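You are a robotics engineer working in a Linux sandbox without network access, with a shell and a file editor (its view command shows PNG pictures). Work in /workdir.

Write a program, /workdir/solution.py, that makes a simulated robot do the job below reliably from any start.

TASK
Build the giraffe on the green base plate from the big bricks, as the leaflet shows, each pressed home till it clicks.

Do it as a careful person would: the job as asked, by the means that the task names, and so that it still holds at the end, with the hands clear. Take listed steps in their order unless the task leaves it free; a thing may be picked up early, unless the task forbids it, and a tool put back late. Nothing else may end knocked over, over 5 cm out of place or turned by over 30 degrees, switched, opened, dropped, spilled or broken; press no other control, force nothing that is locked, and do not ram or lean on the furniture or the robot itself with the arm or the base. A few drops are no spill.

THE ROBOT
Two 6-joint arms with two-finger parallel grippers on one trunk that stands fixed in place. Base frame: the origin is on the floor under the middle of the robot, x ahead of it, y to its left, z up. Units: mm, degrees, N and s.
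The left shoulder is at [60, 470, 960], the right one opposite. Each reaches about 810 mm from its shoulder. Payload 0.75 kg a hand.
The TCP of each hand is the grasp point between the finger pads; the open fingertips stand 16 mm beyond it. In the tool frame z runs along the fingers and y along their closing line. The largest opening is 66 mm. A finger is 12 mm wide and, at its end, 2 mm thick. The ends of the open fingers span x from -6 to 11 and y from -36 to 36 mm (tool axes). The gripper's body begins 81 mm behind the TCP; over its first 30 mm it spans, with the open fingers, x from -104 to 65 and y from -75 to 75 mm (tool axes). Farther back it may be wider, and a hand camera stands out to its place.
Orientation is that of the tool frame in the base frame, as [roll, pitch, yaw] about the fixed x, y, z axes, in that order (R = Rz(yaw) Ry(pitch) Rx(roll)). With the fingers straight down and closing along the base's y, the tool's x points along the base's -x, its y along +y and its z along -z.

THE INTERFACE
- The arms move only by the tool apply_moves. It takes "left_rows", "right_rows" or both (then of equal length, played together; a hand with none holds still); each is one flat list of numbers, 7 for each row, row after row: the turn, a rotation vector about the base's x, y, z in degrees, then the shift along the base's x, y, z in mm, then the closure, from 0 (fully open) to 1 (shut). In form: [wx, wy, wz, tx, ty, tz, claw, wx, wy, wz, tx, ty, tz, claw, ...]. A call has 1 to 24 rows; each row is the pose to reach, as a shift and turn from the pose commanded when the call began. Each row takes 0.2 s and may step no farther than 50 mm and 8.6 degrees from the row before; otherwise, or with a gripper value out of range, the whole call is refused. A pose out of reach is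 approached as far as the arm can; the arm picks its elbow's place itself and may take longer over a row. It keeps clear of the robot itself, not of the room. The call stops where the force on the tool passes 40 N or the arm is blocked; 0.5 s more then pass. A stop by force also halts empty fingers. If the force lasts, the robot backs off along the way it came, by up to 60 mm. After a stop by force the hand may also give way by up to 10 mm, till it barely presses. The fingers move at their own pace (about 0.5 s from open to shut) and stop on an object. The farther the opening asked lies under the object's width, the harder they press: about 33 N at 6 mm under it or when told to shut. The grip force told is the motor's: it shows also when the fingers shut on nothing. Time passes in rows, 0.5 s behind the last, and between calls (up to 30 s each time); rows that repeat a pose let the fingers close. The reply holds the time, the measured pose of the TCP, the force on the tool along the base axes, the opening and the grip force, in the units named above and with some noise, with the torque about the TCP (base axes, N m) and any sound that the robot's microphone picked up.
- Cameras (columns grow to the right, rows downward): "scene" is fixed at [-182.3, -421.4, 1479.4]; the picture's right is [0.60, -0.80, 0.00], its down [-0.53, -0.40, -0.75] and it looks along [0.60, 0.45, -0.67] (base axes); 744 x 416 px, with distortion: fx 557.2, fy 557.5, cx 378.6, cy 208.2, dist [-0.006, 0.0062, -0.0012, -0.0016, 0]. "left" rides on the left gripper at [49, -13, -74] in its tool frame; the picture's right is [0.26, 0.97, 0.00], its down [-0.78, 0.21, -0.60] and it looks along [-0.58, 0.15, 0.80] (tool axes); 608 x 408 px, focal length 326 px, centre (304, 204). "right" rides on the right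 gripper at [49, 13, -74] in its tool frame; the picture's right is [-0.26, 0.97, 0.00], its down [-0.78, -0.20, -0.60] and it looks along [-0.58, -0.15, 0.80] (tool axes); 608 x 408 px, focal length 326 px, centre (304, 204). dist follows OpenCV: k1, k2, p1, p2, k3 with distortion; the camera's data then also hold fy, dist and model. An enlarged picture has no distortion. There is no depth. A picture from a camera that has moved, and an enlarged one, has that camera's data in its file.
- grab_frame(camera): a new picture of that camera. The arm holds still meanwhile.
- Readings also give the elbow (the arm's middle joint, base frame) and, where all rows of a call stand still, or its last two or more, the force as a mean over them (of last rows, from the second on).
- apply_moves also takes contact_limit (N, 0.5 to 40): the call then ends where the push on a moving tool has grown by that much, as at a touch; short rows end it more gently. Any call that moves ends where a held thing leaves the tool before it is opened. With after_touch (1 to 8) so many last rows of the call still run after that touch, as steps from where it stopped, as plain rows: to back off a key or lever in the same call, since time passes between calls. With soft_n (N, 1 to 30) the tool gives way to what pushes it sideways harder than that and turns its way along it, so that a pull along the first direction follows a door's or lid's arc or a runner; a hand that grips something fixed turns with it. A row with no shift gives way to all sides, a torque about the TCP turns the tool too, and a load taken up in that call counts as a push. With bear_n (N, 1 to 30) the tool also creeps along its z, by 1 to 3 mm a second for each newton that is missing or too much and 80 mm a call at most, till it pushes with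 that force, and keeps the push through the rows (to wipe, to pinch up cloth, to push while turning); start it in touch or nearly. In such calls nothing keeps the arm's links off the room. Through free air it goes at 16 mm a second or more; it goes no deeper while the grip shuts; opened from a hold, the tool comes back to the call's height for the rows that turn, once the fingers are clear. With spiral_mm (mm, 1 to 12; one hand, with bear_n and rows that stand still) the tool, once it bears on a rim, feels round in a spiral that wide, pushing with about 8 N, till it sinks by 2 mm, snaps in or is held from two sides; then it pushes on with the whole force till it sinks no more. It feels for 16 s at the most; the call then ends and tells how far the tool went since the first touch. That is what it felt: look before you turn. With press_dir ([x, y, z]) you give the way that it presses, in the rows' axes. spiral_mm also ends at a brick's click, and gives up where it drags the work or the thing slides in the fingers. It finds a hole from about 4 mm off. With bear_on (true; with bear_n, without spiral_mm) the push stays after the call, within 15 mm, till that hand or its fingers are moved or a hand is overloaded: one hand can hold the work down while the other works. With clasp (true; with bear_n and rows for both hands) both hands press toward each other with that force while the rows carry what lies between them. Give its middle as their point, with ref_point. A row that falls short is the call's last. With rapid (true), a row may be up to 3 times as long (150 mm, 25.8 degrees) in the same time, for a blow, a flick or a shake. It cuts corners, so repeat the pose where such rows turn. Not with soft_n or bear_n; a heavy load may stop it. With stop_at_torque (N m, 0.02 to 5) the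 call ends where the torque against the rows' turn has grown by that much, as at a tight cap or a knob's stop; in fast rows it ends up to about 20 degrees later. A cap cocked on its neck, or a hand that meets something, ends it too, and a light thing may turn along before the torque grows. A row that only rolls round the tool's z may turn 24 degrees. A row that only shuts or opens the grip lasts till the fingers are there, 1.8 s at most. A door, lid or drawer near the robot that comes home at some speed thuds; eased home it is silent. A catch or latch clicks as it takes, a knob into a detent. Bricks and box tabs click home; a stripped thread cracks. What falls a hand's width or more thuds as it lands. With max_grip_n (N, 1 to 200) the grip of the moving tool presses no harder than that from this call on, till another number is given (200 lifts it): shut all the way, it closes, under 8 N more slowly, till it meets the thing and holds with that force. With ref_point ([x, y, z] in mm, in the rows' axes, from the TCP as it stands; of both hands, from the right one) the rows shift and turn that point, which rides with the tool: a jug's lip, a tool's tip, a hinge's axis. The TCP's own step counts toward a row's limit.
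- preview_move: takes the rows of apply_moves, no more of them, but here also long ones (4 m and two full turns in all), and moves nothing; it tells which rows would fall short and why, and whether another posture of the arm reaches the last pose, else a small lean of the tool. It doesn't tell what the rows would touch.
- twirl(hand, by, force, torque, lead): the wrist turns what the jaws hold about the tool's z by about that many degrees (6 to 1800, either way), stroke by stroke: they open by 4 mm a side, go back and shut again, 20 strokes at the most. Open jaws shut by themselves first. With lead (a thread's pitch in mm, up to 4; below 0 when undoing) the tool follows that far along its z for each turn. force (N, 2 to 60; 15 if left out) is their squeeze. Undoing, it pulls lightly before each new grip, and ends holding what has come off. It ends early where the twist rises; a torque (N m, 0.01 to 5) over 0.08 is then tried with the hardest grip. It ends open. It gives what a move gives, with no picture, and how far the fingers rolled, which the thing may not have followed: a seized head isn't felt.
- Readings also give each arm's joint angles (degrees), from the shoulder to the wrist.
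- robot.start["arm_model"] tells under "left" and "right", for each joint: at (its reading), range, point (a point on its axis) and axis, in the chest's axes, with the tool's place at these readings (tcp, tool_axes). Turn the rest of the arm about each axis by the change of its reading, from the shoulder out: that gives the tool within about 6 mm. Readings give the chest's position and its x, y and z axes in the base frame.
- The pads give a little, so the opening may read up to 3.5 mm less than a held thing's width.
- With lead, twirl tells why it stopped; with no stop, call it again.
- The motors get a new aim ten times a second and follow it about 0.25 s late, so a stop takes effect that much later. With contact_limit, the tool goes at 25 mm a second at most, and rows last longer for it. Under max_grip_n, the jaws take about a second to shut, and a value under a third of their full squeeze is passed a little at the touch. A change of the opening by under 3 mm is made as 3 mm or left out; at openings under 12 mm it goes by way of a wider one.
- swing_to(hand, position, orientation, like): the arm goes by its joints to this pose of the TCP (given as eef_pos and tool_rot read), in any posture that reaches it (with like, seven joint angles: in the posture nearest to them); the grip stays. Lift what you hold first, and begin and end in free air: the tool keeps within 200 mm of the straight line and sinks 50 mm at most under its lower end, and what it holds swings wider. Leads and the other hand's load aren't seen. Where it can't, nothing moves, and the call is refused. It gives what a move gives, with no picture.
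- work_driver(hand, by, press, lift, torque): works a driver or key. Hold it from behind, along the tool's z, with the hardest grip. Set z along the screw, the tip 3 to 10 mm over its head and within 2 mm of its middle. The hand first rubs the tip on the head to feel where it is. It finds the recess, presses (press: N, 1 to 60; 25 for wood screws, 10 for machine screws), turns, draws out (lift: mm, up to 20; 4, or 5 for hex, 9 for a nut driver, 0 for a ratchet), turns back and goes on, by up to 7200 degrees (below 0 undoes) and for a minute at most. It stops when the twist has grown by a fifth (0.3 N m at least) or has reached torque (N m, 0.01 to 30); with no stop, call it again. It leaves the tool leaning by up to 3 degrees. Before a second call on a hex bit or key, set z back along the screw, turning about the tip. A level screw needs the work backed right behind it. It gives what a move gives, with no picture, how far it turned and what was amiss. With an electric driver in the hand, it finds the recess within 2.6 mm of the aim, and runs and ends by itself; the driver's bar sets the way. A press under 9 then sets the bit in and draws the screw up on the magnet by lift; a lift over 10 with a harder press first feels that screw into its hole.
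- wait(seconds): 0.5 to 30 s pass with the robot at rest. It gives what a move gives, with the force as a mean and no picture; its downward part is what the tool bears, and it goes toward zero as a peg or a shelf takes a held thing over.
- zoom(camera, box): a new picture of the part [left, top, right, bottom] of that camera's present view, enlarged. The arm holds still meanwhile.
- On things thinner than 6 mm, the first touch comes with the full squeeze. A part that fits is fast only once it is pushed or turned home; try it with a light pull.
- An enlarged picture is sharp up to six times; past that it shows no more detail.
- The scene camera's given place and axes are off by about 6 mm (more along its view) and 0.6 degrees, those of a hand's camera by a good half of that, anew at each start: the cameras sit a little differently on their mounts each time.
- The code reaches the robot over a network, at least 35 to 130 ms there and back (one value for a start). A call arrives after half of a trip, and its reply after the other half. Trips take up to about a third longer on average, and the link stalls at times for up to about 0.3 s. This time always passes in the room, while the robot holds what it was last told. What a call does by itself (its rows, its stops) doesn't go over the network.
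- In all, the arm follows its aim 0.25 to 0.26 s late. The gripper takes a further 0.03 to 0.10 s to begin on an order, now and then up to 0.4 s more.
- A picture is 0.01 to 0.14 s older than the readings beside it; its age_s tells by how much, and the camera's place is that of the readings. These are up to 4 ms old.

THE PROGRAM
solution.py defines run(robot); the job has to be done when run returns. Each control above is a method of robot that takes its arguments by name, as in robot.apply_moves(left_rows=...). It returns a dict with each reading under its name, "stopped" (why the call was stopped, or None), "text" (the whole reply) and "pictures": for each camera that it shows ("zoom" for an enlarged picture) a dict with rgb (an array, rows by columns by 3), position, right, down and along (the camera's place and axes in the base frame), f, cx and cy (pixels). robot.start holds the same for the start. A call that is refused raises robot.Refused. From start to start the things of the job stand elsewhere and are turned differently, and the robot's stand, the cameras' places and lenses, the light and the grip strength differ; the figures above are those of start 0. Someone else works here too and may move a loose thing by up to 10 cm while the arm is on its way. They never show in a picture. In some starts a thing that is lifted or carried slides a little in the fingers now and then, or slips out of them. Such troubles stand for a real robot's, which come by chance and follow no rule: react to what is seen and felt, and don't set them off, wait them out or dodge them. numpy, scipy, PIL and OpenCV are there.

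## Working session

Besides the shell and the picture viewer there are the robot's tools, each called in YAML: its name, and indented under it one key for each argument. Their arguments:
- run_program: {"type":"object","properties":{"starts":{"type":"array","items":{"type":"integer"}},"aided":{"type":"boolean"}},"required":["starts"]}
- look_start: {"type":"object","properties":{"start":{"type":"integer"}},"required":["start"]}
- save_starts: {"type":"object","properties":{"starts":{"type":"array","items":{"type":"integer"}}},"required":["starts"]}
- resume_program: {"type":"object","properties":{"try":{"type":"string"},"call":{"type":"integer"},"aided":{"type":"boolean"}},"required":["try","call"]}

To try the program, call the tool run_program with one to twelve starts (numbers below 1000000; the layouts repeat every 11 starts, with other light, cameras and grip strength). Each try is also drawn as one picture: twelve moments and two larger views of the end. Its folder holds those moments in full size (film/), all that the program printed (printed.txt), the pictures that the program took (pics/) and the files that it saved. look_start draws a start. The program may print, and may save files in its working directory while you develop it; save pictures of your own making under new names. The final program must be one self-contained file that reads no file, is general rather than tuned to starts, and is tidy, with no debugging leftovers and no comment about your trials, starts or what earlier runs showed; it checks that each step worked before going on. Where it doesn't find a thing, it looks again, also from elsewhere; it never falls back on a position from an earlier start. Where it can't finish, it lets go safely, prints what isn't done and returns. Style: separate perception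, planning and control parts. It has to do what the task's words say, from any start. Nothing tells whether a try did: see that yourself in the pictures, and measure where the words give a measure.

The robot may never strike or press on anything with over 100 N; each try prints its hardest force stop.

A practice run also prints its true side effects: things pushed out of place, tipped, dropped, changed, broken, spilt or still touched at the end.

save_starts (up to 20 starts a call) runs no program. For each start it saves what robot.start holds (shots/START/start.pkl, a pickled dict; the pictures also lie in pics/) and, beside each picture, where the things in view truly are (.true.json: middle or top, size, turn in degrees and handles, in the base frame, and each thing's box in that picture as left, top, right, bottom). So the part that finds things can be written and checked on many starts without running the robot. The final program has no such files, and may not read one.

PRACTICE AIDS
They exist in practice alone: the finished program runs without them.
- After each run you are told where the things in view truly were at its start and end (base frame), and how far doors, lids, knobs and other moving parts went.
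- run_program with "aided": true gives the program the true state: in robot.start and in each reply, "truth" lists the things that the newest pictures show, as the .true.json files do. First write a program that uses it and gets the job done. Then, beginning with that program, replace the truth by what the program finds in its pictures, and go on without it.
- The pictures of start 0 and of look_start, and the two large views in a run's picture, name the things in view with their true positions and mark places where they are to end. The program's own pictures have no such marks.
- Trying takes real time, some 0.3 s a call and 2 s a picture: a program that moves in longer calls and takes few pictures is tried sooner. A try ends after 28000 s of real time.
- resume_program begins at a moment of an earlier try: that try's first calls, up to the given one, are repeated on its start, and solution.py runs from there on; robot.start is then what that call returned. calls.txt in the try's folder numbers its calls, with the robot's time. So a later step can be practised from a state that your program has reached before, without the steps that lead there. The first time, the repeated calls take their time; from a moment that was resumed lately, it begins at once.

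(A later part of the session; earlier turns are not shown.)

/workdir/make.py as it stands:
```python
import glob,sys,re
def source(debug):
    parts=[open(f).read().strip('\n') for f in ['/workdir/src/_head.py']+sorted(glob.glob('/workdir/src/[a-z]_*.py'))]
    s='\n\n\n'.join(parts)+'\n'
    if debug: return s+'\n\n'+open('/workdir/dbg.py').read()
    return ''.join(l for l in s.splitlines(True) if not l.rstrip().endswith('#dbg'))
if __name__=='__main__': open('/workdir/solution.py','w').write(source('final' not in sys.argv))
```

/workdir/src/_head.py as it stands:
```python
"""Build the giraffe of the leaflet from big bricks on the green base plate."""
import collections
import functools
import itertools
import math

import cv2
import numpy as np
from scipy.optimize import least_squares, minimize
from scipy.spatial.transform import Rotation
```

```bash
cd /workdir && cat src/k_arm.py src/m_work.py
```

```text
# ---------------------------------------------------------------- control: one arm

DEAD_BAND = np.array([0.24, 0.72, 0.22, 0.14, 0.17, 0.2])
SAG = np.array([0.0, -1.1, -0.5, 0.0, 0.0, 0.0])
FINE_STEP = np.array([0.035, 0.04, 0.05, 0.04, 0.04, 0.15])
STIFFNESS = np.array([2.0, 4.5, 4.0, 1.0, 2.4, 0.5])


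class Mishap(Exception):
    """Something did not go as planned; the job may go on after a new look."""


class Link:
    """The line to the robot; keeps the newest readings and counts the clicks heard."""

    def __init__(self, robot):
        self.robot, self.readings, self.clicks = robot, robot.start, 0

    def call(self, name, **arguments):
        try:
            reply = getattr(self.robot, name)(**arguments)
        except self.robot.Refused as refusal:
            raise Mishap(f"{name} was refused: {refusal}") from refusal
        record(name, arguments, reply)  #dbg
        if "left_eef_pos" in reply:
            self.readings = reply
        self.clicks += any(line.startswith("heard") and "click" in line for line in reply["text"].splitlines())
        return reply


class Arm:
    """Moves one arm to true poses, allowing for its reading errors and each joint's dead band."""

    def __init__(self, link, hand, world):
        self.link, self.hand, self.world, self.chain = link, hand, world, world.chains[hand]
        self.aim, self.claw, self.middle = self.read_pose, 0.0, SAG.copy()

    def read(self, name):
        return self.link.readings[f"{self.hand}_{name}"]

    @property
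    def gap(self):
        return self.read("finger_gap")

    @property
    def read_pose(self):
        return tool_pose(self.link.readings, self.hand)

    @property
    def joints(self):
        """The joints' readings, sharpened by the reading of the tool's pose."""
        told = np.array(self.read("joint angles"), float)[self.chain.used]
        J = self.chain.jacobian(told)
        return told + np.linalg.solve(J.T @ J + np.eye(6), J.T @ difference(self.read_pose, self.chain.forward(told)))

    @property
    def pose(self):
        return self.chain.forward(self.joints + self.world.offsets(self.hand))

    @property
    def aimed_joints(self):
        return self.chain.refine(self.joints, self.aim, 4, 1e-3)

    def joints_for(self, T):
        q = self.chain.solve(T)
        if q is None:
            raise Mishap("a pose is out of reach")
        return self.chain.refine(q, T, 1, 1e-3) - self.world.offsets(self.hand)

    def play(self, aims):
        """Send joint aims as rows, with rows between where a step would be too long."""
        poses, last, before = [], self.aim, self.aimed_joints
        for q in aims:
            length = np.abs(self.chain.jacobian((q + before) / 2) @ (q - before))
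            count = int(max(norm(length[:3]) / 40, norm(length[3:]) / 7)) + 1
            while True:
                rows = [self.chain.forward(before + (q - before) * (i + 1) / count) for i in range(count)]
                steps = [difference(B, A) for A, B in zip([last] + rows, rows)]
                if all(norm(step[:3]) < 48 and norm(step[3:]) < 8.3 for step in steps):
                    break
                count += 1
            poses, last, before = poses + rows, rows[-1], q
        while poses:
            count = 1 + max(i for i, T in enumerate(poses[:24]) if i == 0 or norm(difference(T, self.aim)[3:]) < 170)
            steps = [difference(T, self.aim) for T in poses[:count]]
            rows = [float(value) for step in steps for value in (*step[3:], *step[:3], self.claw)]
            reply = self.link.call("apply_moves", **{self.hand + "_rows": rows})
            self.aim, poses = poses[count - 1], poses[count:]
            if reply["stopped"] or "out of reach" in reply["text"]:
                self.aim = self.read_pose
                raise Mishap(f"the {self.hand} arm stopped: {reply['stopped'] or 'out of reach'}")

    def swing(self, T):
        """Go by the joints to a pose as it reads; from then on the commanded pose is known exactly."""
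        angles = Rotation.from_matrix(T[:3, :3]).as_euler("xyz", degrees=True)
        self.link.call("swing_to", hand=self.hand, position=T[:3, 3].tolist(), orientation=angles.tolist(),
                       like=self.read("joint angles"))
        self.aim, self.middle = T, SAG.copy()

    def learn(self, before, pushed):
        """Note where each joint's dead band lies, from how a move ended."""
        now = self.joints
        lag, moved = self.aimed_joints - now, now - before
        surplus = (lag - self.middle) * pushed - DEAD_BAND
        surplus = np.where(moved * pushed < FINE_STEP, np.maximum(surplus, 0), surplus)
        share = 0.5 if np.abs(moved).max() < 8 else 0.8
        self.middle += pushed * surplus * [share, share, share, 0.25, 0.2, 0.25]

    def follow(self, goals, free=True):
        """Lead the joints through these angles, each aimed ahead by its dead band; free if nothing is touched."""
        start = rest = self.joints
        aim, pushed, aims = self.aimed_joints, np.zeros(6), []
        for goal in goals:
            moving = np.abs(goal - rest) > FINE_STEP
            pushed = np.where(moving, np.sign(goal - rest), pushed)
            aim = np.where(moving, goal + self.middle + pushed * DEAD_BAND, aim)
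            rest = np.where(moving, goal, rest)
            aims.append(aim)
        self.play(aims + [aim] * 2)
        if free:
            self.learn(np.where((rest - start) * pushed > 0, start, self.joints - pushed), pushed)

    def go(self, *poses, pace=40.0, free=True):
        """Move the TCP along straight lines through true poses, slowing down at the end."""
        way, last = [], self.pose
        for T in poses:
            step = difference(T, last)
            count = int(max(norm(step[:3]) / pace, norm(step[3:]) / 7)) + 1
            way += [nudge(last, step * (i + 1) / count) for i in range(count)]
            last = T
        if norm(step[:3]) / count > 12:
            way.insert(-1, nudge(last, -0.3 * step / count))
        self.follow([self.joints_for(T) for T in way], free)

    def point_jacobian(self, point):
        """Shift of a point of the tool and turn of the tool for one degree of each joint."""
        J = self.chain.jacobian(self.joints + self.world.offsets(self.hand))
        return np.vstack([J[:3] + np.radians(np.cross(J[3:].T, self.pose[:3, :3] @ point)).T, J[3:]])

    def trim(self, point, shift, turn, free=True):
        """Shift a point of the tool sideways and turn the tool about the vertical, by the wrist alone."""
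        change = np.linalg.solve(self.point_jacobian(point)[[0, 1, 5], 3:], [*shift[:2], turn])
        self.follow([self.joints + np.append(np.zeros(3), change)], free)

    def push_aims(self, point, force):
        """How far the joints' aims must lead for a point of the tool to push down with a force."""
        return -force * np.degrees(self.point_jacobian(point)[2]) / 1000 / STIFFNESS

    def ease(self):
        """Aim so that the hand rests where it is without pushing."""
        self.play([self.joints + self.middle] * 2)

    def grip(self, gap):
        self.claw = 1 - min(gap, OPENING) / OPENING
        self.play([self.aimed_joints])

# ---------------------------------------------------------------- control: the hands' skills

HANDS = ("left", "right")
SURVEY_HEIGHT = 280.0
HOVER = 45.0
CAUGHT_HEIGHT = 3.85
CATCH_RADIUS = 0.8
LANDINGS = 30


class Hands:
    """Looking, picking, setting down, raking and pressing, each checked by what is seen, felt and heard."""

    def __init__(self, robot):
        self.link, start = Link(robot), robot.start
        mounts = {hand: inverse(tool_pose(start, hand)) @ View(start["pictures"][hand]).told for hand in HANDS}
        self.world = Map({hand: Chain(start, hand) for hand in HANDS}, mounts)
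        self.site = Site(self.world)
        self.scout, self.planner = Scout(self.site), Planner(self.site)
        self.arms = {hand: Arm(self.link, hand, self.world) for hand in HANDS}
        self.eyes = {hand: Eye(self.arms[hand], self.world) for hand in HANDS}
        self.busy = None

    def rest_pose(self, hand):
        x, y, _ = self.world.chains[hand].shoulder
        return level(x + 270, 0.85 * y, self.world.table + SURVEY_HEIGHT + 40) @ pointing_down(0)

    def wake(self):
        for hand, arm in self.arms.items():
            arm.grip(OPENING)
            arm.swing(raised(arm.read_pose, excess(self.rest_pose(hand)[2, 3], arm.read_pose[2, 3])))
        for hand, arm in self.arms.items():
            arm.go(self.rest_pose(hand))

    def move(self, hand, T):
        arm = self.arms[hand]
        way = self.planner.route(hand, arm.pose, T, arm.gap)
        if way is None:
            raise Mishap("no way was found")
        arm.follow([q for q in way for _ in range(1 + (q is not way[-1]))])

    def park(self):
        if self.busy:
            self.move(self.busy, self.rest_pose(self.busy))
            self.busy = None

    def travel(self, hand, T):
        """Bring a hand to a pose, with the other one out of the way."""
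        if self.busy != hand:
            self.park()
        self.busy = hand
        self.move(hand, T)

    def look_at(self, hand, place, height=SURVEY_HEIGHT, swing=0.0):
        T = self.planner.viewpoint(hand, place, height, swing)
        if T is not None:
            self.travel(hand, T)
        return T is not None

    def calibrate(self, hand, places):
        """Find the camera's place on the hand from the fingers against the changing ground."""
        views = [self.eyes[hand].shot().view for place, swing in zip(places, itertools.cycle((25, -25)))
                 if self.look_at(hand, place, swing=swing)]
        if views:
            self.world.mounts[hand] = find_mount(views, self.world.mounts[hand], self.arms[hand].gap)
        log("mount", hand, len(views), self.world.mounts[hand][:3, 3])  #dbg

    def check_load(self, shot=None):
        """See how the part lies in the fingers; returns its pose in the camera's frame."""
        load = self.site.load
        if self.arms[load.hand].gap < load.shape.half[1]:
            raise Mishap(f"the {load.shape.name} has slipped out")
        points = carry(inverse(self.world.mount(load.hand)) @ load.hold, load.shape.hull)
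        pose = self.scout.in_hand(shot or self.eyes[load.hand].shot(points), load)
        if pose is None:
            raise Mishap(f"the {load.shape.name} lies oddly in the fingers")
        return pose

    def pick(self, part, grasp):
        arm, world = self.arms[grasp.hand], self.world
        self.planner.failures[grasp.key] += 1
        log("PICK", part.shape.name, grasp.hand, world.pose(part)[:2, 3], "cost", round(grasp.cost), "lean", grasp.key[-1])  #dbg
        arm.claw = 1 - grasp.gap / OPENING
        for _ in range(3):
            hover = world.pose(part) @ inverse(grasp.hold) @ level(0, 0, -HOVER - 8)
            self.travel(grasp.hand, hover)
            world.loosen(part, [1.5, 1.5, 2.0])
            seen = self.scout.sweep(self.eyes[grasp.hand], hover[:3, 3] + (HOVER + 8) * hover[:3, 2])
            if part not in seen:
                self.planner.failures[grasp.key] -= any(seen)
                return
            T = world.pose(part) @ inverse(grasp.hold)
            if norm(difference(T @ level(0, 0, -HOVER - 8), arm.pose)) < 9:
                break
        arm.go(raised(T, 24))
        arm.go(T, pace=10)
        for _ in range(4):
            miss = difference(arm.pose, T)
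            if abs(miss[2]) < (0.7 if part.shape is CAP else 1.5) and norm(miss[:2]) < 2.0:
                break
            arm.go(T)
        log("  grasp miss", miss)  #dbg
        if norm(miss[:3]) > 5:
            raise Mishap("the fingers met something")
        arm.grip(0)
        log("  gap", arm.gap, arm.read("grasp_force"))  #dbg
        self.site.forget(part)
        if abs(arm.gap + 1 - (grasp.gap - FINGER_PLAY)) > 3:
            arm.grip(grasp.gap)
            raise Mishap(f"the {part.shape.name} was missed")
        hold = inverse(arm.pose) @ world.pose(part)
        hold[1, 3] = 0
        self.site.load = Load(grasp.hand, part.shape, hold)
        self.planner.failures[grasp.key] -= 1
        arm.go(raised(arm.pose, HOVER), pace=20)
        self.check_load()

    def release(self):
        arm = self.arms[self.site.load.hand]
        arm.ease()
        arm.grip(arm.gap + 1 + FINGER_PLAY)
        self.site.load = None
        arm.go(raised(arm.pose, 12), raised(arm.pose, HOVER), pace=15)

    def set_down(self, pose):
        load = self.site.load
        arm = self.arms[load.hand]
        log("SET DOWN", load.shape.name, pose[:2, 3])  #dbg
        self.travel(load.hand, raised(pose @ inverse(load.hold), HOVER))
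        self.check_load()
        T = pose @ inverse(load.hold)
        arm.go(raised(T, 8), pace=20)
        arm.go(raised(T, -1), pace=5, free=False)
        part = Part(load.shape)
        self.world.put(part, arm.pose @ load.hold, [3.0, 3.0, 5.0])
        log("  down miss", difference(arm.pose, T))  #dbg
        self.release()
        self.site.add(part)

    def rake(self, part, rake):
        """Draw a part over the table with the shut fingertips on its top."""
        arm = self.arms[rake.hand]
        log("RAKE", part.shape.name, rake.hand, rake.touch[:3, 3], rake.shift, "lean", round(180 - tilt_of(rake.touch)))  #dbg
        arm.claw = 1.0
        self.travel(rake.hand, raised(rake.touch, 30))
        arm.go(raised(rake.touch, 8), pace=15)
        pressed = raised(rake.touch, -3)
        arm.go(pressed, pace=5, free=False)
        log("  rake at", difference(arm.pose, rake.touch), arm.read("ft_force"))  #dbg
        before = arm.pose
        arm.go(nudge(pressed, np.r_[rake.shift, 0, 0, 0]), pace=5, free=False)
        log("  raked", difference(arm.pose, before), arm.read("ft_force"))  #dbg
        pose = nudge(self.world.pose(part), np.r_[(arm.pose - before)[:2, 3], 0, 0, 0, 0])
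        self.world.put(part, pose, [8.0, 8.0, 20.0])
        arm.ease()
        arm.go(raised(arm.pose, 35), pace=15)
        arm.grip(OPENING)

    def sight(self, step, turn):
        """Look at the held part over its place; returns the place's pose and how far the part is off it."""
        shot = self.eyes[self.site.load.hand].shot()
        pose = self.check_load(shot)
        base = self.scout.base_behind(shot, step.shape, pose)
        if base is None:
            self.site.forget(self.site.base)
            raise Mishap("the base plate is not where it was")
        place = base @ step.slot @ level(0, 0, 0, turn)
        off = difference(inverse(place) @ pose, np.eye(4))
        log("  off", off)  #dbg
        return shot.camera @ place, off

    def land(self, arm, place):
        """Lower the held part to just over the studs, bring it true by the wrist, and let it down on them."""
        hold = self.site.load.hold
        point, T = hold[:3, 3], place @ inverse(hold)

        def miss():
            return difference(arm.pose @ hold, raised(place, STUD_HEIGHT))

        if miss()[2] < 5:
            arm.go(raised(T, 12))
        arm.go(raised(T, STUD_HEIGHT + 2.0), pace=4)
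        slides = 0
        for _ in range(10):
            off, sink = miss(), arm.point_jacobian(point)[:3, 1]
            landing = off[:3] - sink * max(off[2], 0) / sink[2]
            log("   at", off, "landing", landing[:2])  #dbg
            slides += off[2] < 0.15
            if off[2] > 1.5:
                arm.follow([arm.joints + (0.8 - off[2]) / sink[2] * np.eye(6)[1]])
            elif norm(landing[:2]) < 0.4 and abs(off[5]) < 0.6 or off[2] < CAUGHT_HEIGHT - STUD_HEIGHT or slides > 2:
                break
            else:
                arm.trim(point, -landing, -off[5], free=off[2] > 0.3)
        aim = arm.aimed_joints
        aim[1] = max(aim[1], (arm.joints + arm.middle + DEAD_BAND)[1]) + 0.45
        arm.play([aim] * 2)
        log("   landed", miss(), arm.read("ft_force"))  #dbg

    def push(self, arm, point, forces):
        """Press down harder and harder till a click is heard, and once more."""
        aim, clicks = arm.aimed_joints, self.link.clicks
        for force in forces:
            clicked = self.link.clicks > clicks
            arm.play([aim + arm.push_aims(point, force)] * 2)
            log("   push", force, carry(arm.pose, point), arm.read("ft_force"), self.link.clicks)  #dbg
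            if clicked:
                break

    def seat(self, step, turn):
        """Set the held part on its studs, trying until they catch, and press it down."""
        load = self.site.load
        arm = self.arms[load.hand]
        log("SEAT", step.shape.name, load.hand, turn)  #dbg
        place = self.world.pose(self.site.base) @ step.slot @ level(0, 0, 0, turn)
        self.travel(load.hand, raised(place @ inverse(load.hold), 26))
        place, off = self.sight(step, turn)
        for attempt in range(LANDINGS):
            if tilt_of(place @ inverse(load.hold)) < 166:
                break
            self.land(arm, place)
            place, off = self.sight(step, turn)
            if off[2] > CAUGHT_HEIGHT - 0.3 and norm(off[:2]) < CATCH_RADIUS + 0.2:
                aim = arm.aimed_joints
                arm.play([aim + arm.push_aims(load.hold[:3, 3], 6)] * 2)
                place, off = self.sight(step, turn)
            if off[2] < CAUGHT_HEIGHT and norm(off[:2]) < CATCH_RADIUS:
                log("  CAUGHT after", attempt + 1)  #dbg
                self.push(arm, load.hold[:3, 3], (4, 8, 12, 16, 20))
                self.release()
                return
        raise Mishap(f"the {step.shape.name} would not catch on its studs")

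    def inspect(self, hand, step):
        """How far the corners of a part that was put on lie from their place (sideways, up), or None."""
        shot = self.eyes[hand].shot()
        expected = inverse(shot.camera) @ self.world.pose(self.site.base) @ step.slot
        others = shot.in_camera([solid for solid in self.site.solids() if solid[0] is not BASE])
        fit = fit_model(shot.view, model_of(step.shape), expected, (3.0, 1.5), (3.0, 3.0), others)
        base = self.scout.base_behind(shot, step.shape, fit.pose) if fit.score > GOOD_FIT else None
        if base is None:
            return None
        miss = carry(inverse(base @ step.slot) @ fit.pose, step.shape.corners) - step.shape.corners
        log(f"  inspect {fit.score:.2f}", miss.mean(0), miss[:, 2].max())  #dbg
        return norm(miss.mean(0)[:2]), miss[:, 2].max()

    def thumb(self, hand, step):
        """Press a part home from above with the shut fingertips."""
        arm = self.arms[hand]
        tip = np.array([PAD_MIDDLE, 0, TIP_DEPTH])
        view = arm.pose
        arm.grip(0)
        for spot in step.spots:
            pose = self.world.pose(self.site.base) @ step.slot
            yaw = heading(pose[:, 0]) + 90 * round(wrap(heading(-view[:, 0]) - heading(pose[:, 0])) / 90)
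            T = level(*carry(pose, spot)) @ pointing_down(yaw) @ level(*-tip)
            arm.go(raised(T, 14))
            arm.go(raised(T, 2), pace=4, free=False)
            self.push(arm, tip, (8, 16, 22, 27, 31))
            arm.ease()
            arm.go(raised(T, 14))
        arm.go(view)
        arm.grip(OPENING)
```

```bash
cd /workdir && cat src/n_job.py; python make.py; wc solution.py
```

```text
# ---------------------------------------------------------------- the job

MOST_ACTIONS = 40


class Unfinished(Exception):
    """The job cannot be carried on."""


class Job:
    """Works through the leaflet; each action is chosen anew from what is known of the table."""

    def __init__(self, robot):
        self.hands = Hands(robot)
        self.site, self.world, self.planner = self.hands.site, self.hands.world, self.hands.planner
        self.last_place = None

    def lookouts(self, hand, side=0.35):
        """Places on the table ahead of an arm, part way out to its shoulder's side."""
        x, y, _ = self.world.chains[hand].shoulder
        return [np.array([x + ahead, side * y, 0]) for ahead in (270, 370, 470, 560)]

    def survey(self):
        self.hands.wake()
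        for hand in HANDS:
            self.hands.calibrate(hand, self.lookouts(hand)[::-1])
            for place in self.lookouts(hand):
                if self.hands.look_at(hand, place):
                    self.hands.scout.sweep(self.hands.eyes[hand])
        self.search(*SHAPES, fully=True)
        self.site.note_ground()
        if self.site.base in self.site.parts and self.world.pose(self.site.base)[0, 0] < 0:
            self.world.mean[self.world.slots[self.site.base][2]] += 180
        log("table", self.world.table, [(h, self.world.offsets(h)) for h in HANDS], +self.site.missing())  #dbg

    def search(self, *shapes, fully=False):
        """Look from more and more places until a part of each shape is known (or, fully, all of them)."""
        load, views = self.site.load, []
        if self.last_place is not None:
            for (x, y), height in zip(((0, 0), (-80, 0), (80, 0), (0, 120), (0, -120)), (200, 200, 200, 240, 240)):
                place = self.last_place + [x, y, 0]
                views += [(min(HANDS, key=lambda hand: norm(place - self.world.chains[hand].shoulder)), place, height, 0)]
        for side, swing in ((0.05, 0), (0.35, 30), (0.7, 0), (0.35, -30), (0.1, 60)):
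            views += [(hand, place, SURVEY_HEIGHT, swing) for hand in HANDS for place in self.lookouts(hand, side)]
        for hand, place, height, swing in views:
            missing, known = self.site.missing(), {part.shape for part in self.site.parts}
            if all(missing[shape] <= 0 or not fully and shape in known for shape in shapes):
                break
            hand = load.hand if load else hand
            log("SEARCH", [s.name for s in shapes if missing[s] > 0], hand, place)  #dbg
            if any(self.hands.look_at(hand, place, lift, swing) for lift in (height, SURVEY_HEIGHT)):
                self.hands.scout.sweep(self.hands.eyes[hand])
        return all(any(part.shape is shape for part in self.site.parts) for shape in shapes)

    def next_use(self, shape):
        return next(step for step in LEAFLET[len(self.site.built):] if step.shape is shape)

    def setting(self, shape, part=None):
        """What a new place for a part must keep clear of, and the hands that will build it in."""
        shift, _ = self.planner.base_shift(self.reserve)
        base, step = nudge(self.world.pose(self.site.base), np.r_[shift, 0, 0, 0]), self.next_use(shape)
        count = [other is step for other in LEAFLET].index(True)
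        solids = self.site.solids(but=part) + self.planner.swept(shift) + self.planner.finished(base, count)
        return solids, self.planner.builders(step, base)

    @property
    def reserve(self):
        return PRESS_RESERVE + (0.0 if self.site.built else 1.2)

    def shift_part(self, part, worst):
        """Take up a part for which there is a place with at most that many moves to go; else rake it nearer."""
        pose, (solids, builders) = self.world.pose(part), self.setting(part.shape, part)
        grasps = [grasp for hand in HANDS for grasp in self.planner.grasps(hand, part.shape, pose, self.site.solids(but=part))]
        for allowed in range(worst + 1):
            for grasp in sorted(grasps, key=lambda grasp: grasp.cost):
                if self.planner.resting_place(grasp.hand, part.shape, grasp.hold, pose[:3, 3], solids + [(part.shape, pose)],
                                              builders, allowed) is not None:
                    self.last_place = pose[:3, 3]
                    return self.hands.pick(part, grasp)
        self.draw(part)

    def draw(self, part, shift=None):
        rake = self.planner.rake(part, shift)
        if rake is None:
            raise Unfinished(f"the {part.shape.name} is out of reach")
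        self.last_place = self.world.pose(part)[:3, 3]
        if self.observe(rake.hand, part):
            self.hands.rake(part, self.planner.rake(part, shift) or rake)
            self.observe(rake.hand, part)

    def observe(self, hand, part):
        """Look at a part from near by; True if it is still about where it was."""
        place = self.world.pose(part)[:3, 3]
        for height, swing in ((130, 0), (190, 0), (130, 40), (SURVEY_HEIGHT, 0)):
            if self.hands.look_at(hand, place, height, swing) and part in self.hands.scout.sweep(self.hands.eyes[hand], place):
                return norm(self.world.pose(part)[:3, 3] - place) < 12
            if part not in self.site.parts:
                return False
        self.site.forget(part)
        return False

    def fetch(self, step):
        """With empty hands: make room, bring the base plate within reach, or take up a part for this step."""
        site, planner, base = self.site, self.planner, self.world.pose(self.site.base)
        shift, in_way = planner.base_shift(self.reserve)
        if shift.any():
            return self.shift_part(in_way[0], 2) if in_way else self.draw(site.base, shift)
        builders = planner.builders(step, base)
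        if not builders:
            raise Unfinished("the base plate is out of reach")
        choices = []
        for part in site.loose:
            pose, solids = self.world.pose(part), site.solids(but=part)
            if part.shape is step.shape:
                choices.append((planner.moves_needed(part.shape, pose, solids, builders), part))
            elif (planner.moves_needed(part.shape, pose, solids + planner.finished(base, len(site.built) + 1), [])[0]
                  > planner.moves_needed(part.shape, pose, solids, [])[0]):
                return self.shift_part(part, 2)
        (moves, _), part = min(choices, key=lambda choice: choice[0])
        if moves:
            return self.shift_part(part, moves - 1)
        pose = self.world.pose(part)
        self.last_place = pose[:3, 3]
        self.hands.pick(part, min(planner.direct_grasps(part.shape, pose, site.solids(but=part), builders), key=lambda g: g.cost))

    def deliver(self, step):
        """With a part in hand: build it in if that is due and can be done, or else set it down at a better place."""
        load, planner, base = self.site.load, self.planner, self.world.pose(self.site.base)
        due = load.shape is step.shape and not planner.base_shift(self.reserve)[0].any()
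        seating = planner.seating(load.hand, step, load.hold, base, PRESS_RESERVE - 0.5) if due else None
        if seating:
            self.last_place = base[:3, 3]
            clicks = self.hands.link.clicks
            self.hands.seat(step, seating[1])
            return self.finish(load.hand, step, clicks)
        solids, builders = self.setting(load.shape)
        here = self.hands.arms[load.hand].pose[:3, 3]
        pose = planner.resting_place(load.hand, load.shape, load.hold, here, solids, builders, 3)
        if pose is None:
            raise Unfinished(f"there is no room to set the {load.shape.name} down")
        self.last_place = pose[:3, 3]
        self.hands.set_down(pose)

    def finish(self, hand, step, clicks):
        """See that a part that was put on has clicked and sits flat; press it again if not."""
        for attempt in range(4):
            miss = self.hands.inspect(hand, step)
            if miss is None or miss[0] > 1.5:
                raise Mishap(f"the {step.shape.name} is not on its place")
            if miss[1] < 1.2 and (self.hands.link.clicks > clicks or attempt > 1):
                log("BUILT", step.shape.name, self.hands.link.clicks - clicks)  #dbg
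                return self.site.attach(step)
            self.hands.thumb(hand, step)
        raise Unfinished(f"the {step.shape.name} does not go home")

    def recover(self):
        """After a mishap: get the working hand into free air, and note if it has lost its part."""
        if self.hands.busy:
            arm, load = self.hands.arms[self.hands.busy], self.site.load
            self.last_place = arm.pose[:3, 3] * [1, 1, 0]
            if load and arm.gap < load.shape.half[1]:
                self.site.load = None
            if arm.pose[2, 3] < self.world.table + TALLEST_THING:
                arm.go(raised(arm.pose, 30), pace=15, free=False)
            arm.swing(arm.chain.forward(arm.joints + SAG))
            if not self.site.load:
                arm.grip(OPENING)

    def build(self):
        self.survey()
        for number, step in enumerate(LEAFLET):
            for _ in range(MOST_ACTIONS):
                try:
                    wanted = [BASE] + ([] if self.site.load else [step.shape])
                    if not self.search(*wanted):
                        raise Unfinished(f"the {' or '.join(shape.name for shape in wanted)} was not found")
                    self.site.note_ground()
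                    (self.deliver if self.site.load else self.fetch)(step)
                except Mishap as mishap:
                    print(f"Step {number + 1}: {mishap}; trying again.")
                    self.recover()
                if len(self.site.built) > number:
                    break
            else:
                raise Unfinished(f"the {step.shape.name} could not be put on")

    def withdraw(self):
        self.hands.park()


def run(robot):
    begin(robot)  #dbg
    job = Job(robot)
    try:
        job.build()
        print("The giraffe is built.")
    except (Unfinished, Mishap) as reason:
        left = ", ".join(step.shape.name for step in LEAFLET[len(job.site.built):])
        print(f"Not finished: {reason}. Still to be put on: {left}.")
    job.withdraw()
 1875 10696 92895 solution.py
```

run_program:
  starts: [1]
  aided: true

```text
start 1: the program ran to its end; ended at 1124 s after 1106 calls; force stops 0; side effects: giraffe is still touched; picture: runs/016_start1/film.png
truly, at the start (base frame, mm): green base plate middle [294.0, 68.0, 735.0], turned 32.0 degrees; brown two-by-two brick middle [479.0, 140.0, 742.0], turned -58.0 degrees; brown two-by-two brick middle [344.0, -156.0, 742.0], turned -91.0 degrees; yellow two-by-two brick middle [463.0, -109.0, 742.0], turned 77.0 degrees; yellow two-by-two brick middle [402.0, 213.0, 742.0], turned -99.0 degrees; yellow two-by-six brick middle [461.0, 239.0, 742.0], turned 84.0 degrees; orange two-by-two sloped brick middle [440.0, 8.0, 742.0], turned -69.0 degrees; orange two-by-two brick middle [413.0, 138.0, 742.0], turned -101.0 degrees; yellow two-by-two brick middle [494.0, -204.0, 742.0], turned 111.0 degrees; orange two-by-two brick middle [525.0, -120.0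, 742.0], turned 76.0 degrees; yellow two-by-three brick middle [525.0, -38.0, 742.0], turned 108.0 degrees; brown two-by-two building plate middle [398.0, 277.0, 735.0], turned 55.0 degrees; electric cross screwdriver middle [368.0, 389.0, 889.0], turned 0.0 degrees; way bar (green end pushed in: it drives in; red: o middle [368.0, 384.0, 838.0], slid to 5.0 (shut -5.0, open 5.0); cross screwdriver middle [451.0, 390.0, 831.0], turned 0.0 degrees; electric cross screwdriver shaft middle [368.0, 390.0, 785.0], turned to -0.0 degrees (shut 0.0, open 360.0)
truly, at the end (base frame, mm): green base plate middle [290.0, 70.0, 735.0], turned 31.0 degrees; brown two-by-two brick middle [263.0, 53.0, 748.0], turned 121.0 degrees; brown two-by-two brick middle [318.0, 87.0, 748.0], turned -149.0 degrees; yellow two-by-two brick middle [328.0, 399.0, 1048.0], turned 90.0 degrees; yellow two-by-two brick middle [263.0, 53.0, 767.0], turned -149.0 degrees; yellow two-by-six brick middle [461.0, 239.0, 742.0], turned 84.0 degrees; orange two-by-two sloped brick middle [440.0, 8.0, 742.0], turned -69.0 degrees; orange two-by-two brick middle [413.0, 138.0, 742.0], turned -101.0 degrees; yellow two-by-two brick middle [494.0, -204.0, 742.0], turned 111.0 degrees; orange two-by-two brick middle [525.0, -120.0, 742.0], turned 76.0 degrees; yellow two-by-three brick middle [525.0, -38.0, 742.0], turned 108.0 degrees; brown two-by-two building plate middle [398.0, 277.0, 735.0], turned 55.0 degrees; electric cross screwdriver middle [368.0, 389.0, 889.0], turned 0.0 degrees; way bar (green end pushed in: it drives in; red: o middle [368.0, 384.0, 838.0], slid to 5.0 (shut -5.0, open 5.0); cross screwdriver middle [451.0, 390.0, 831.0], turned 0.0 degrees; electric cross screwdriver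 shaft middle [368.0, 390.0, 785.0], turned to -0.0 degrees (shut 0.0, open 360.0)
truly, parts that move: way bar (green end pushed in: it drives in; red: o slides from -5 (shut) to 5 (open) mm: 5 at the start, 5 to 5 on the way, 5 at the end; electric cross screwdriver shaft turns from 0 (shut) to 360 (open) degrees: -0 at the start, -0 to -0 on the way, -0 at the end
Step 4: the base plate is not where it was; trying again.
Step 4: the base plate is not where it was; trying again.
Step 4: the base plate is not where it was; trying again.
Step 4: the base plate is not where it was; trying again.
Step 4: the base plate is not where it was; trying again.
Step 4: the base plate is not where it was; trying again.
Step 4: the base plate is not where it was; trying again.
Step 4: the base plate is not where it was; trying again.
Step 4: the base plate is not where it was; trying again.
Step 4: the base plate is not where it was; trying again.
Step 4: the base plate is not where it was; trying again.
Step 4: the base plate is not where it was; trying again.
Step 4: the base plate is not where it was; trying again.
Step 4: the base plate is not where it was; trying again.
Step 4: the base plate is not where it was; trying again.
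Step 4: the base plate is not where it was; trying again.
Step 4: the base plate is not where it was; trying again.
Step 4: the base plate is not where it was; trying again.
Step 4: the base plate is not where it was; trying again.
Step 4: the base plate is not where it was; trying again.
Step 4: the base plate is not where it was; trying again.
Step 4: the base plate is not where it was; trying again.
Step 4: the base plate is not where it was; trying again.
Step 4: the base plate is not where it was; trying again.
Step 4: the base plate is not where it was; trying again.
Step 4: the base plate is not where it was; trying again.
Step 4: the base plate is not where it was; trying again.
Step 4: the base plate is not where it was; trying again.
Step 4: the base plate is not where it was; trying again.
Step 4: the base plate is not where it was; trying again.
Step 4: the base plate is not where it was; trying again.
Step 4: the base plate is not where it was; trying again.
Step 4: the base plate is not where it was; trying again.
Step 4: the base plate is not where it was; trying again.
Step 4: the base plate is not where it was; trying again.
Step 4: the base plate is not where it was; trying again.
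Step 4: the base plate is not where it was; trying again.
Not finished: the yellow 2x2 brick could not be put on. Still to be put on: yellow 2x2 brick, yellow 2x6 brick, orange sloped brick, orange 2x2 brick, yellow 2x2 brick, orange 2x2 brick, yellow 2x3 brick, brown 2x2 plate.
```

```bash
cd /workdir && wc -l runs/016_start1/out.txt && head -150 runs/016_start1/out.txt | cut -c1-220
```

```text
1388 runs/016_start1/out.txt
[6]   route left 0
[8]   route left 0
[10]   route left 0
[12]   route left 0
[14] mount left 4 [ 47.7   -9.66 -73.78]
[14]   route left 0
[17] examine green [288.  67.] [('se plate', 0.86, 0.98)]
[17]   entered green base plate False 0.2 [286.82  63.21  27.43] err [-6.95 -0.37] -4.6
[18] examine yellow [481. 225.] [('x6 brick', 0.92, 0.93)]
[18]   entered yellow 2x6 brick False 1.0 [467.36 223.51  79.8 ] err [  7.3  -18.96] -4.1
[19] examine orange [420. 127.] [('x2 brick', 0.92, 0.92), ('ed brick', 0.74, 0.91), ('ed brick', 0.67, 0.91), ('ed brick', 0.69, 0.91), ('ed brick', 0.67, 0.91)]
[19]   entered orange 2x2 brick False 0.5 [411.02 127.09 -15.93] err [ -0.63 -11.21] -5.0
[20] examine yellow [423. 209.] [('x2 brick', 0.68, 0.89), ('x3 brick', 0.38, 0.68)]
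[20]   entered yellow 2x2 brick False 1.9 [406.38 202.69 -13.56] err [13.18 -8.77] -5.3
[21] examine brown [503. 122.] [('x2 brick', 0.58, 0.86), ('x2 plate', 0.75, 0.87)]
[21]   entered brown 2x2 plate False 2.5 [483.56 123.22  26.97] err [  79.17 -152.97] -27.8
[22] examine brown [425. 280.] [('x2 brick', 0.51, 0.76), ('x2 plate', 0.87, 0.89)]
[22]   entered brown 2x2 plate False 0.7 [405.98 267.94  49.89] err [10.54 -8.03] -5.4
[23] examine orange [746. -41.] [('ed brick', 0.2, 0.62), ('ed brick', 0.11, 0.62), ('ed brick', 0.1, 0.62), ('ed brick', 0.09, 0.62)]
[24] examine orange [967.  -6.] [('x2 brick', 0.2, 0.64), ('ed brick', 0.19, 0.78), ('ed brick', 0.11, 0.78), ('ed brick', 0.28, 0.78), ('ed brick', 0.17, 0.78)]
[25] examine yellow [936. 147.] [('x2 brick', 0.21, 0.6)]
[25]   route left 0
[28] examine yellow [474. 238.] [('x6 brick', 0.88, 0.93)]
[28]   entered yellow 2x6 brick True 0.7 [458.87 235.4   83.44] err [ 4.47 -6.72] -4.3
[29] examine orange [448.  -8.] [('x2 brick', 0.3, 0.84), ('ed brick', 0.65, 0.93), ('ed brick', 0.32, 0.93), ('ed brick', 0.3, 0.93), ('ed brick', 0.41, 0.93)]
[29]   entered orange sloped brick False 1.5 [433.72   4.63 109.51] err [-1.71 -8.84] -1.8
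[30] examine orange [413. 136.] [('x2 brick', 0.91, 0.92), ('ed brick', 0.71, 0.94), ('ed brick', 0.68, 0.94), ('ed brick', 0.73, 0.94), ('ed brick', 0.74, 0.94)]
[30]   entered orange 2x2 brick True 0.6 [408.55 135.39 -12.37] err [-4.37 -2.08] -1.2
[31] examine yellow [406. 217.] [('x2 brick', 0.62, 0.92), ('x3 brick', 0.36, 0.68)]
[32] examine brown [402. 285.] [('x2 brick', 0.64, 0.82), ('x2 plate', 0.89, 0.91)]
[32]   entered brown 2x2 plate True 0.3 [396.02 275.34  53.68] err [-2.02 -1.48] -1.2
[33] examine brown [496. 136.] [('x2 brick', 0.33, 0.87), ('x2 plate', 0.66, 0.92)]
[33]   entered brown 2x2 plate False 1.2 [480.11 135.71  30.5 ] err [  82.27 -141.11] -24.6
[34] examine orange [965.  30.] [('x2 brick', 0.66, 0.76), ('ed brick', 0.21, 0.82), ('ed brick', 0.11, 0.82), ('ed brick', 0.26, 0.82), ('ed brick', 0.22, 0.82)]
[34]   refused orange 2x2 brick 4.9 [ -0.08 -21.79  29.72   0.36  -2.72  -2.07]
[35] examine yellow [930. 194.] [('x2 brick', 0.67, 0.7)]
[35]   entered yellow 2x2 brick False 3.5 [877.98 192.67  65.2 ] err [525.85 -16.19] -14.6
[35]   route left 0
[38] examine green [962. 398.] [('se plate', 0.21, 0.86)]
[39] examine yellow [461. 242.] [('x6 brick', 0.9, 0.96)]
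[39]   entered yellow 2x6 brick True 2.4 [457.41 236.99  83.52] err [-0.82 -1.17] -0.7
[40] examine yellow [510. -29.] [('x2 brick', 0.61, 0.76), ('x3 brick', 0.93, 0.95)]
[40]   entered yellow 2x3 brick False 0.6 [517.55 -40.57 107.65] err [-8.44 -3.21] -0.5
[41] examine brown [478. 139.] [('x2 brick', 0.71, 0.92), ('x2 plate', 0.89, 0.95)]
[41]   entered brown 2x2 plate False 1.9 [476.61 137.96  30.67] err [  76.81 -138.76] -24.2
[42] examine orange [888.  38.] [('x2 brick', 0.56, 0.71), ('ed brick', 0.23, 0.83), ('ed brick', 0.16, 0.83), ('ed brick', 0.19, 0.83), ('ed brick', 0.18, 0.83)]
[43] examine brown [1135.  275.] [('x2 brick', 0.27, 0.91), ('x2 plate', 0.16, 0.73)]
[44] examine yellow [856. 198.] [('x2 brick', 0.79, 0.67)]
[44]   refused yellow 2x2 brick 4.2 [  0.01 -11.73  15.83   5.21  -0.3   -0.36]
[45] examine brown [1128.  210.] [('x2 brick', 0.25, 0.89), ('x2 plate', 0.06, 0.79)]
[46] examine yellow [1268.   39.] [('x2 brick', 0.22, 0.78), ('x3 brick', 0.23, 0.68)]
[47] examine yellow [1233.  -17.] [('x2 brick', 0.24, 0.74)]
[47] gone yellow 2x2 brick [875.91 194.26]
[47]   route left 0
[50] examine green [916. 379.] [('se plate', 0.22, 0.86)]
[51] examine orange [899.  41.] [('x2 brick', 0.52, 0.71), ('ed brick', 0.18, 0.82), ('ed brick', 0.18, 0.82), ('ed brick', 0.29, 0.82), ('ed brick', 0.22, 0.82)]
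[52] examine yellow [880. 203.] [('x2 brick', 0.78, 0.68)]
[52]   entered yellow 2x2 brick False 3.1 [848.28 200.19  65.17] err [468.7  -10.42] -15.8
[53] examine brown [1197.  291.] [('x2 brick', 0.32, 0.92), ('x2 plate', 0.22, 0.63)]
[54] examine brown [1172.  220.] [('x2 brick', 0.32, 0.89), ('x2 plate', 0.21, 0.72)]
[54]   route left 0
[55]   route right 0
[57]   route right 0
[59]   route right 0
[61]   route right 0
[63] mount right 4 [ 47.45  10.51 -74.  ]
[63]   route right 0
[66] examine brown [ 346. -173.] [('x2 brick', 0.52, 0.91), ('x2 plate', 0.72, 0.91)]
[66]   entered brown 2x2 plate False 0.6 [ 340.5  -162.12   -2.97] err [ -60.22 -447.39] 32.1
[67] examine yellow [500. -55.] [('x2 brick', 0.04, 0.78), ('x6 brick', 0.69, 0.65), ('x3 brick', 0.9, 0.88)]
[67]   entered yellow 2x3 brick True 2.5 [529.   -31.62 108.88] err [ 1.18 -9.96] -1.3
[68] examine yellow [ 490. -100.] [('x2 brick', 0.89, 0.86), ('x3 brick', 0.64, 0.65)]
[68]   entered yellow 2x2 brick False 1.9 [ 468.09 -103.43  -12.8 ] err [11.03  6.94] 0.1
[69] examine yellow [ 521. -203.] [('x2 brick', 0.9, 0.85), ('x3 brick', 0.61, 0.63)]
[69]   entered yellow 2x2 brick False 1.7 [ 498.9  -199.25   21.42] err [10.25  5.55] 0.6
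[70] examine orange [ 552. -114.] [('x2 brick', 0.77, 0.87), ('ed brick', 0.53, 0.86), ('ed brick', 0.66, 0.86), ('ed brick', 0.51, 0.86), ('ed brick', 0.64, 0.86)]
[70]   entered orange 2x2 brick False 1.1 [ 529.31 -115.6   -13.7 ] err [16.76  4.44] -0.1
[71] examine yellow [1005.   48.] [('x2 brick', 0.25, 0.77), ('x3 brick', 0.21, 0.72)]
[72] examine orange [774.  54.] [('ed brick', 0.3, 0.77), ('ed brick', 0.24, 0.77), ('ed brick', 0.22, 0.77), ('ed brick', 0.27, 0.77)]
[73] examine brown [784.   3.] [('x2 plate', 0.26, 0.7)]
[73]   route right 0
[76] examine orange [450.  17.] [('x2 brick', 0.48, 0.92), ('ed brick', 0.86, 0.93), ('ed brick', 0.42, 0.93), ('ed brick', 0.25, 0.93), ('ed brick', 0.38, 0.93)]
[76]   entered orange sloped brick True 0.9 [443.09  10.74 111.08] err [5.41 4.  ] 0.0
[77] examine yellow [ 477. -103.] [('x2 brick', 0.82, 0.89), ('x3 brick', 0.35, 0.68)]
[77]   entered yellow 2x2 brick True 0.6 [ 465.73 -107.26  -12.92] err [4.65 2.69] 0.1
[78] examine orange [ 541. -116.] [('x2 brick', 0.89, 0.89), ('ed brick', 0.47, 0.89), ('ed brick', 0.49, 0.89), ('ed brick', 0.51, 0.89), ('ed brick', 0.51, 0.89)]
[78]   entered orange 2x2 brick True 0.6 [ 526.69 -118.75  -13.94] err [3.21 1.66] -0.0
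[79] examine yellow [ 511. -208.] [('x2 brick', 0.53, 0.85), ('x3 brick', 0.4, 0.61)]
[80] examine yellow [940.  44.] [('x2 brick', 0.25, 0.77), ('x3 brick', 0.44, 0.76)]
[81] examine brown [767.   1.] [('x2 plate', 0.19, 0.69)]
[81]   route right 0
[84] examine yellow [519. -41.] [('x2 brick', 0.06, 0.74), ('x3 brick', 0.86, 0.93)]
[84]   entered yellow 2x3 brick True 0.4 [526.02 -35.74 108.67] err [1.53 2.42] 0.8
[85] examine yellow [ 467. -106.] [('x2 brick', 0.88, 0.94)]
[85]   entered yellow 2x2 brick True 1.8 [ 464.29 -108.65  -12.93] err [2.62 2.43] -0.0
[86] examine yellow [ 501. -209.] [('x2 brick', 0.68, 0.91), ('x3 brick', 0.37, 0.63)]
[86]   entered yellow 2x2 brick False 2.9 [ 494.56 -205.04   21.83] err [ 3.69 -0.98] 0.6
[87] examine orange [ 534. -119.] [('x2 brick', 0.59, 0.89), ('ed brick', 0.61, 0.92), ('ed brick', 0.6, 0.92), ('ed brick', 0.64, 0.92), ('ed brick', 0.62, 0.92)]
[87]   entered orange sloped brick False 0.3 [ 524.96 -120.79  -14.01] err [  84.61 -129.14] -125.2
[87]   route right 0
[89] SEARCH ['brown 2x2 brick', 'orange 2x2 brick'] left [330.1  23.5   0. ]
[89]   route right 0
[90]   route left 0
[93] examine green [295.  69.] [('se plate', 0.88, 0.98)]
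[93]   entered green base plate True 0.6 [293.49  66.84  32.11] err [-0.02  0.48] 0.1
[94] examine brown [ 351. -166.] [('x2 plate', 0.7, 0.94)]
[94]   entered brown 2x2 plate True 2.4 [ 348.82 -159.84   -0.75] err [ -52.76 -436.52] 34.1
[95] examine yellow [505. -35.] [('x2 brick', 0.14, 0.79), ('x3 brick', 0.78, 0.9)]
[95]   entered yellow 2x3 brick False 2.4 [524.14 -36.31 108.07] err [11.83  0.67] -1.1
[96] examine orange [422. 147.] [('x2 brick', 0.92, 0.88)]
[96]   entered orange 2x2 brick True 0.9 [412.78 138.83 -11.33] err [0.73 2.39] -0.4
[97] examine orange [452.  10.] [('x2 brick', 0.5, 0.83), ('ed brick', 0.92, 0.89), ('ed brick', 0.5, 0.89), ('ed brick', 0.39, 0.89), ('ed brick', 0.56, 0.89)]
[97]   entered orange sloped brick False 0.5 [440.01   9.19 110.76] err [1.19 1.32] -0.3
[98] examine brown [493. 149.] [('x2 brick', 0.93, 0.85), ('x2 plate', 0.83, 0.82)]
[98]   entered brown 2x2 brick False 0.7 [478.2  140.96  31.99] err [1.17 2.2 ] 0.1
[99] examine yellow [ 468. -111.] [('x2 brick', 0.93, 0.9)]
[99]   entered yellow 2x2 brick True 1.3 [ 463.55 -109.58  -12.94] err [2.93 0.18] -0.2
[100] examine yellow [1002.  -26.] [('x2 brick', 0.16, 0.78), ('x3 brick', 0.13, 0.68)]
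[101] examine orange [759.  23.] [('ed brick', 0.43, 0.67), ('ed brick', 0.21, 0.67), ('ed brick', 0.25, 0.67), ('ed brick', 0.24, 0.67)]
[102] examine brown [772. -28.] [('x2 plate', 0.12, 0.71)]
[103] examine orange [995. 128.] [('x2 brick', 0.12, 0.69), ('ed brick', 0.16, 0.82), ('ed brick', 0.07, 0.82), ('ed brick', 0.16, 0.82), ('ed brick', 0.13, 0.82)]
[104] examine yellow [961. 280.] [('x2 brick', 0.14, 0.63)]
[104] gone yellow 2x2 brick [850.49 205.02]
[104] SEARCH ['brown 2x2 brick', 'yellow 2x2 brick', 'orange 2x2 brick'] left [430.1  23.5   0. ]
[104]   route left 0
[107] examine brown [486. 142.] [('x2 brick', 0.89, 0.91), ('x2 plate', 0.81, 0.91)]
[107]   entered brown 2x2 brick True 0.4 [478.67 140.02  31.87] err [ 0.51 -0.23] -0.1
[108] examine orange [415. 141.] [('x2 brick', 0.91, 0.93)]
[108]   entered orange 2x2 brick True 0.2 [412.99 138.14 -11.35] err [-0.07  0.18] -0.3
[109] examine yellow [515. -30.] [('x2 brick', 0.37, 0.77), ('x3 brick', 0.91, 0.89)]
[109]   entered yellow 2x3 brick True 0.7 [525.01 -37.96 108.44] err [ 0.8  -0.25] 0.4
[110] examine orange [447.   3.] [('x2 brick', 0.52, 0.81), ('ed brick', 0.91, 0.88), ('ed brick', 0.47, 0.88), ('ed brick', 0.42, 0.88), ('ed brick', 0.52, 0.88)]
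[110]   entered orange sloped brick True 0.3 [440.29   8.07 110.68] err [ 0.2  -0.14] -0.3
[111] examine yellow [ 471. -122.] [('x2 brick', 0.91, 0.88), ('x3 brick', 0.59, 0.63)]
[111]   entered yellow 2x2 brick True 0.6 [ 463.57 -109.69  -13.02] err [ 1.13 -1.53] -0.2
[112] examine orange [ 536. -134.] [('x2 brick', 0.9, 0.84), ('ed brick', 0.6, 0.86), ('ed brick', 0.64, 0.86), ('ed brick', 0.66, 0.86), ('ed brick', 0.68, 0.86)]
[112]   entered orange 2x2 brick False 0.7 [ 525.   -121.05  -14.39] err [ 1.01 -2.13] -0.3
[113] examine yellow [ 502. -221.] [('x2 brick', 0.91, 0.87), ('x3 brick', 0.65, 0.65)]
[113]   entered yellow 2x2 brick True 0.7 [ 494.11 -205.41   21.27] err [ 0.65 -3.15] 0.0
[113] SEARCH ['brown 2x2 brick', 'yellow 2x2 brick'] left [530.1  23.5   0. ]
[113]   route left 0
[116] examine yellow [471. 253.] [('x6 brick', 0.92, 0.88)]
[116]   entered yellow 2x6 brick True 0.7 [461.   239.11  84.41] err [0.23 1.19] 0.6
[117] examine yellow [407. 223.] [('x2 brick', 0.93, 0.94), ('x3 brick', 0.46, 0.71)]
[117]   entered yellow 2x2 brick False 0.5 [402.39 212.85  -9.04] err [0.56 0.64] 0.1
[118] examine orange [421. 148.] [('x2 brick', 0.91, 0.92), ('ed brick', 0.47, 0.92), ('ed brick', 0.47, 0.92), ('ed brick', 0.48, 0.92), ('ed brick', 0.67, 0.92)]
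[118]   entered orange 2x2 brick True 0.3 [413.07 138.08 -11.37] err [0.29 0.18] -0.4
[119] examine yellow [518. -37.] [('x2 brick', 0.08, 0.76), ('x3 brick', 0.94, 0.92)]
[119]   entered yellow 2x3 brick True 0.4 [525.37 -38.01 108.43] err [ 0.73 -0.16] 0.3
[120] examine yellow [ 501. -212.] [('x2 brick', 0.92, 0.94)]
```

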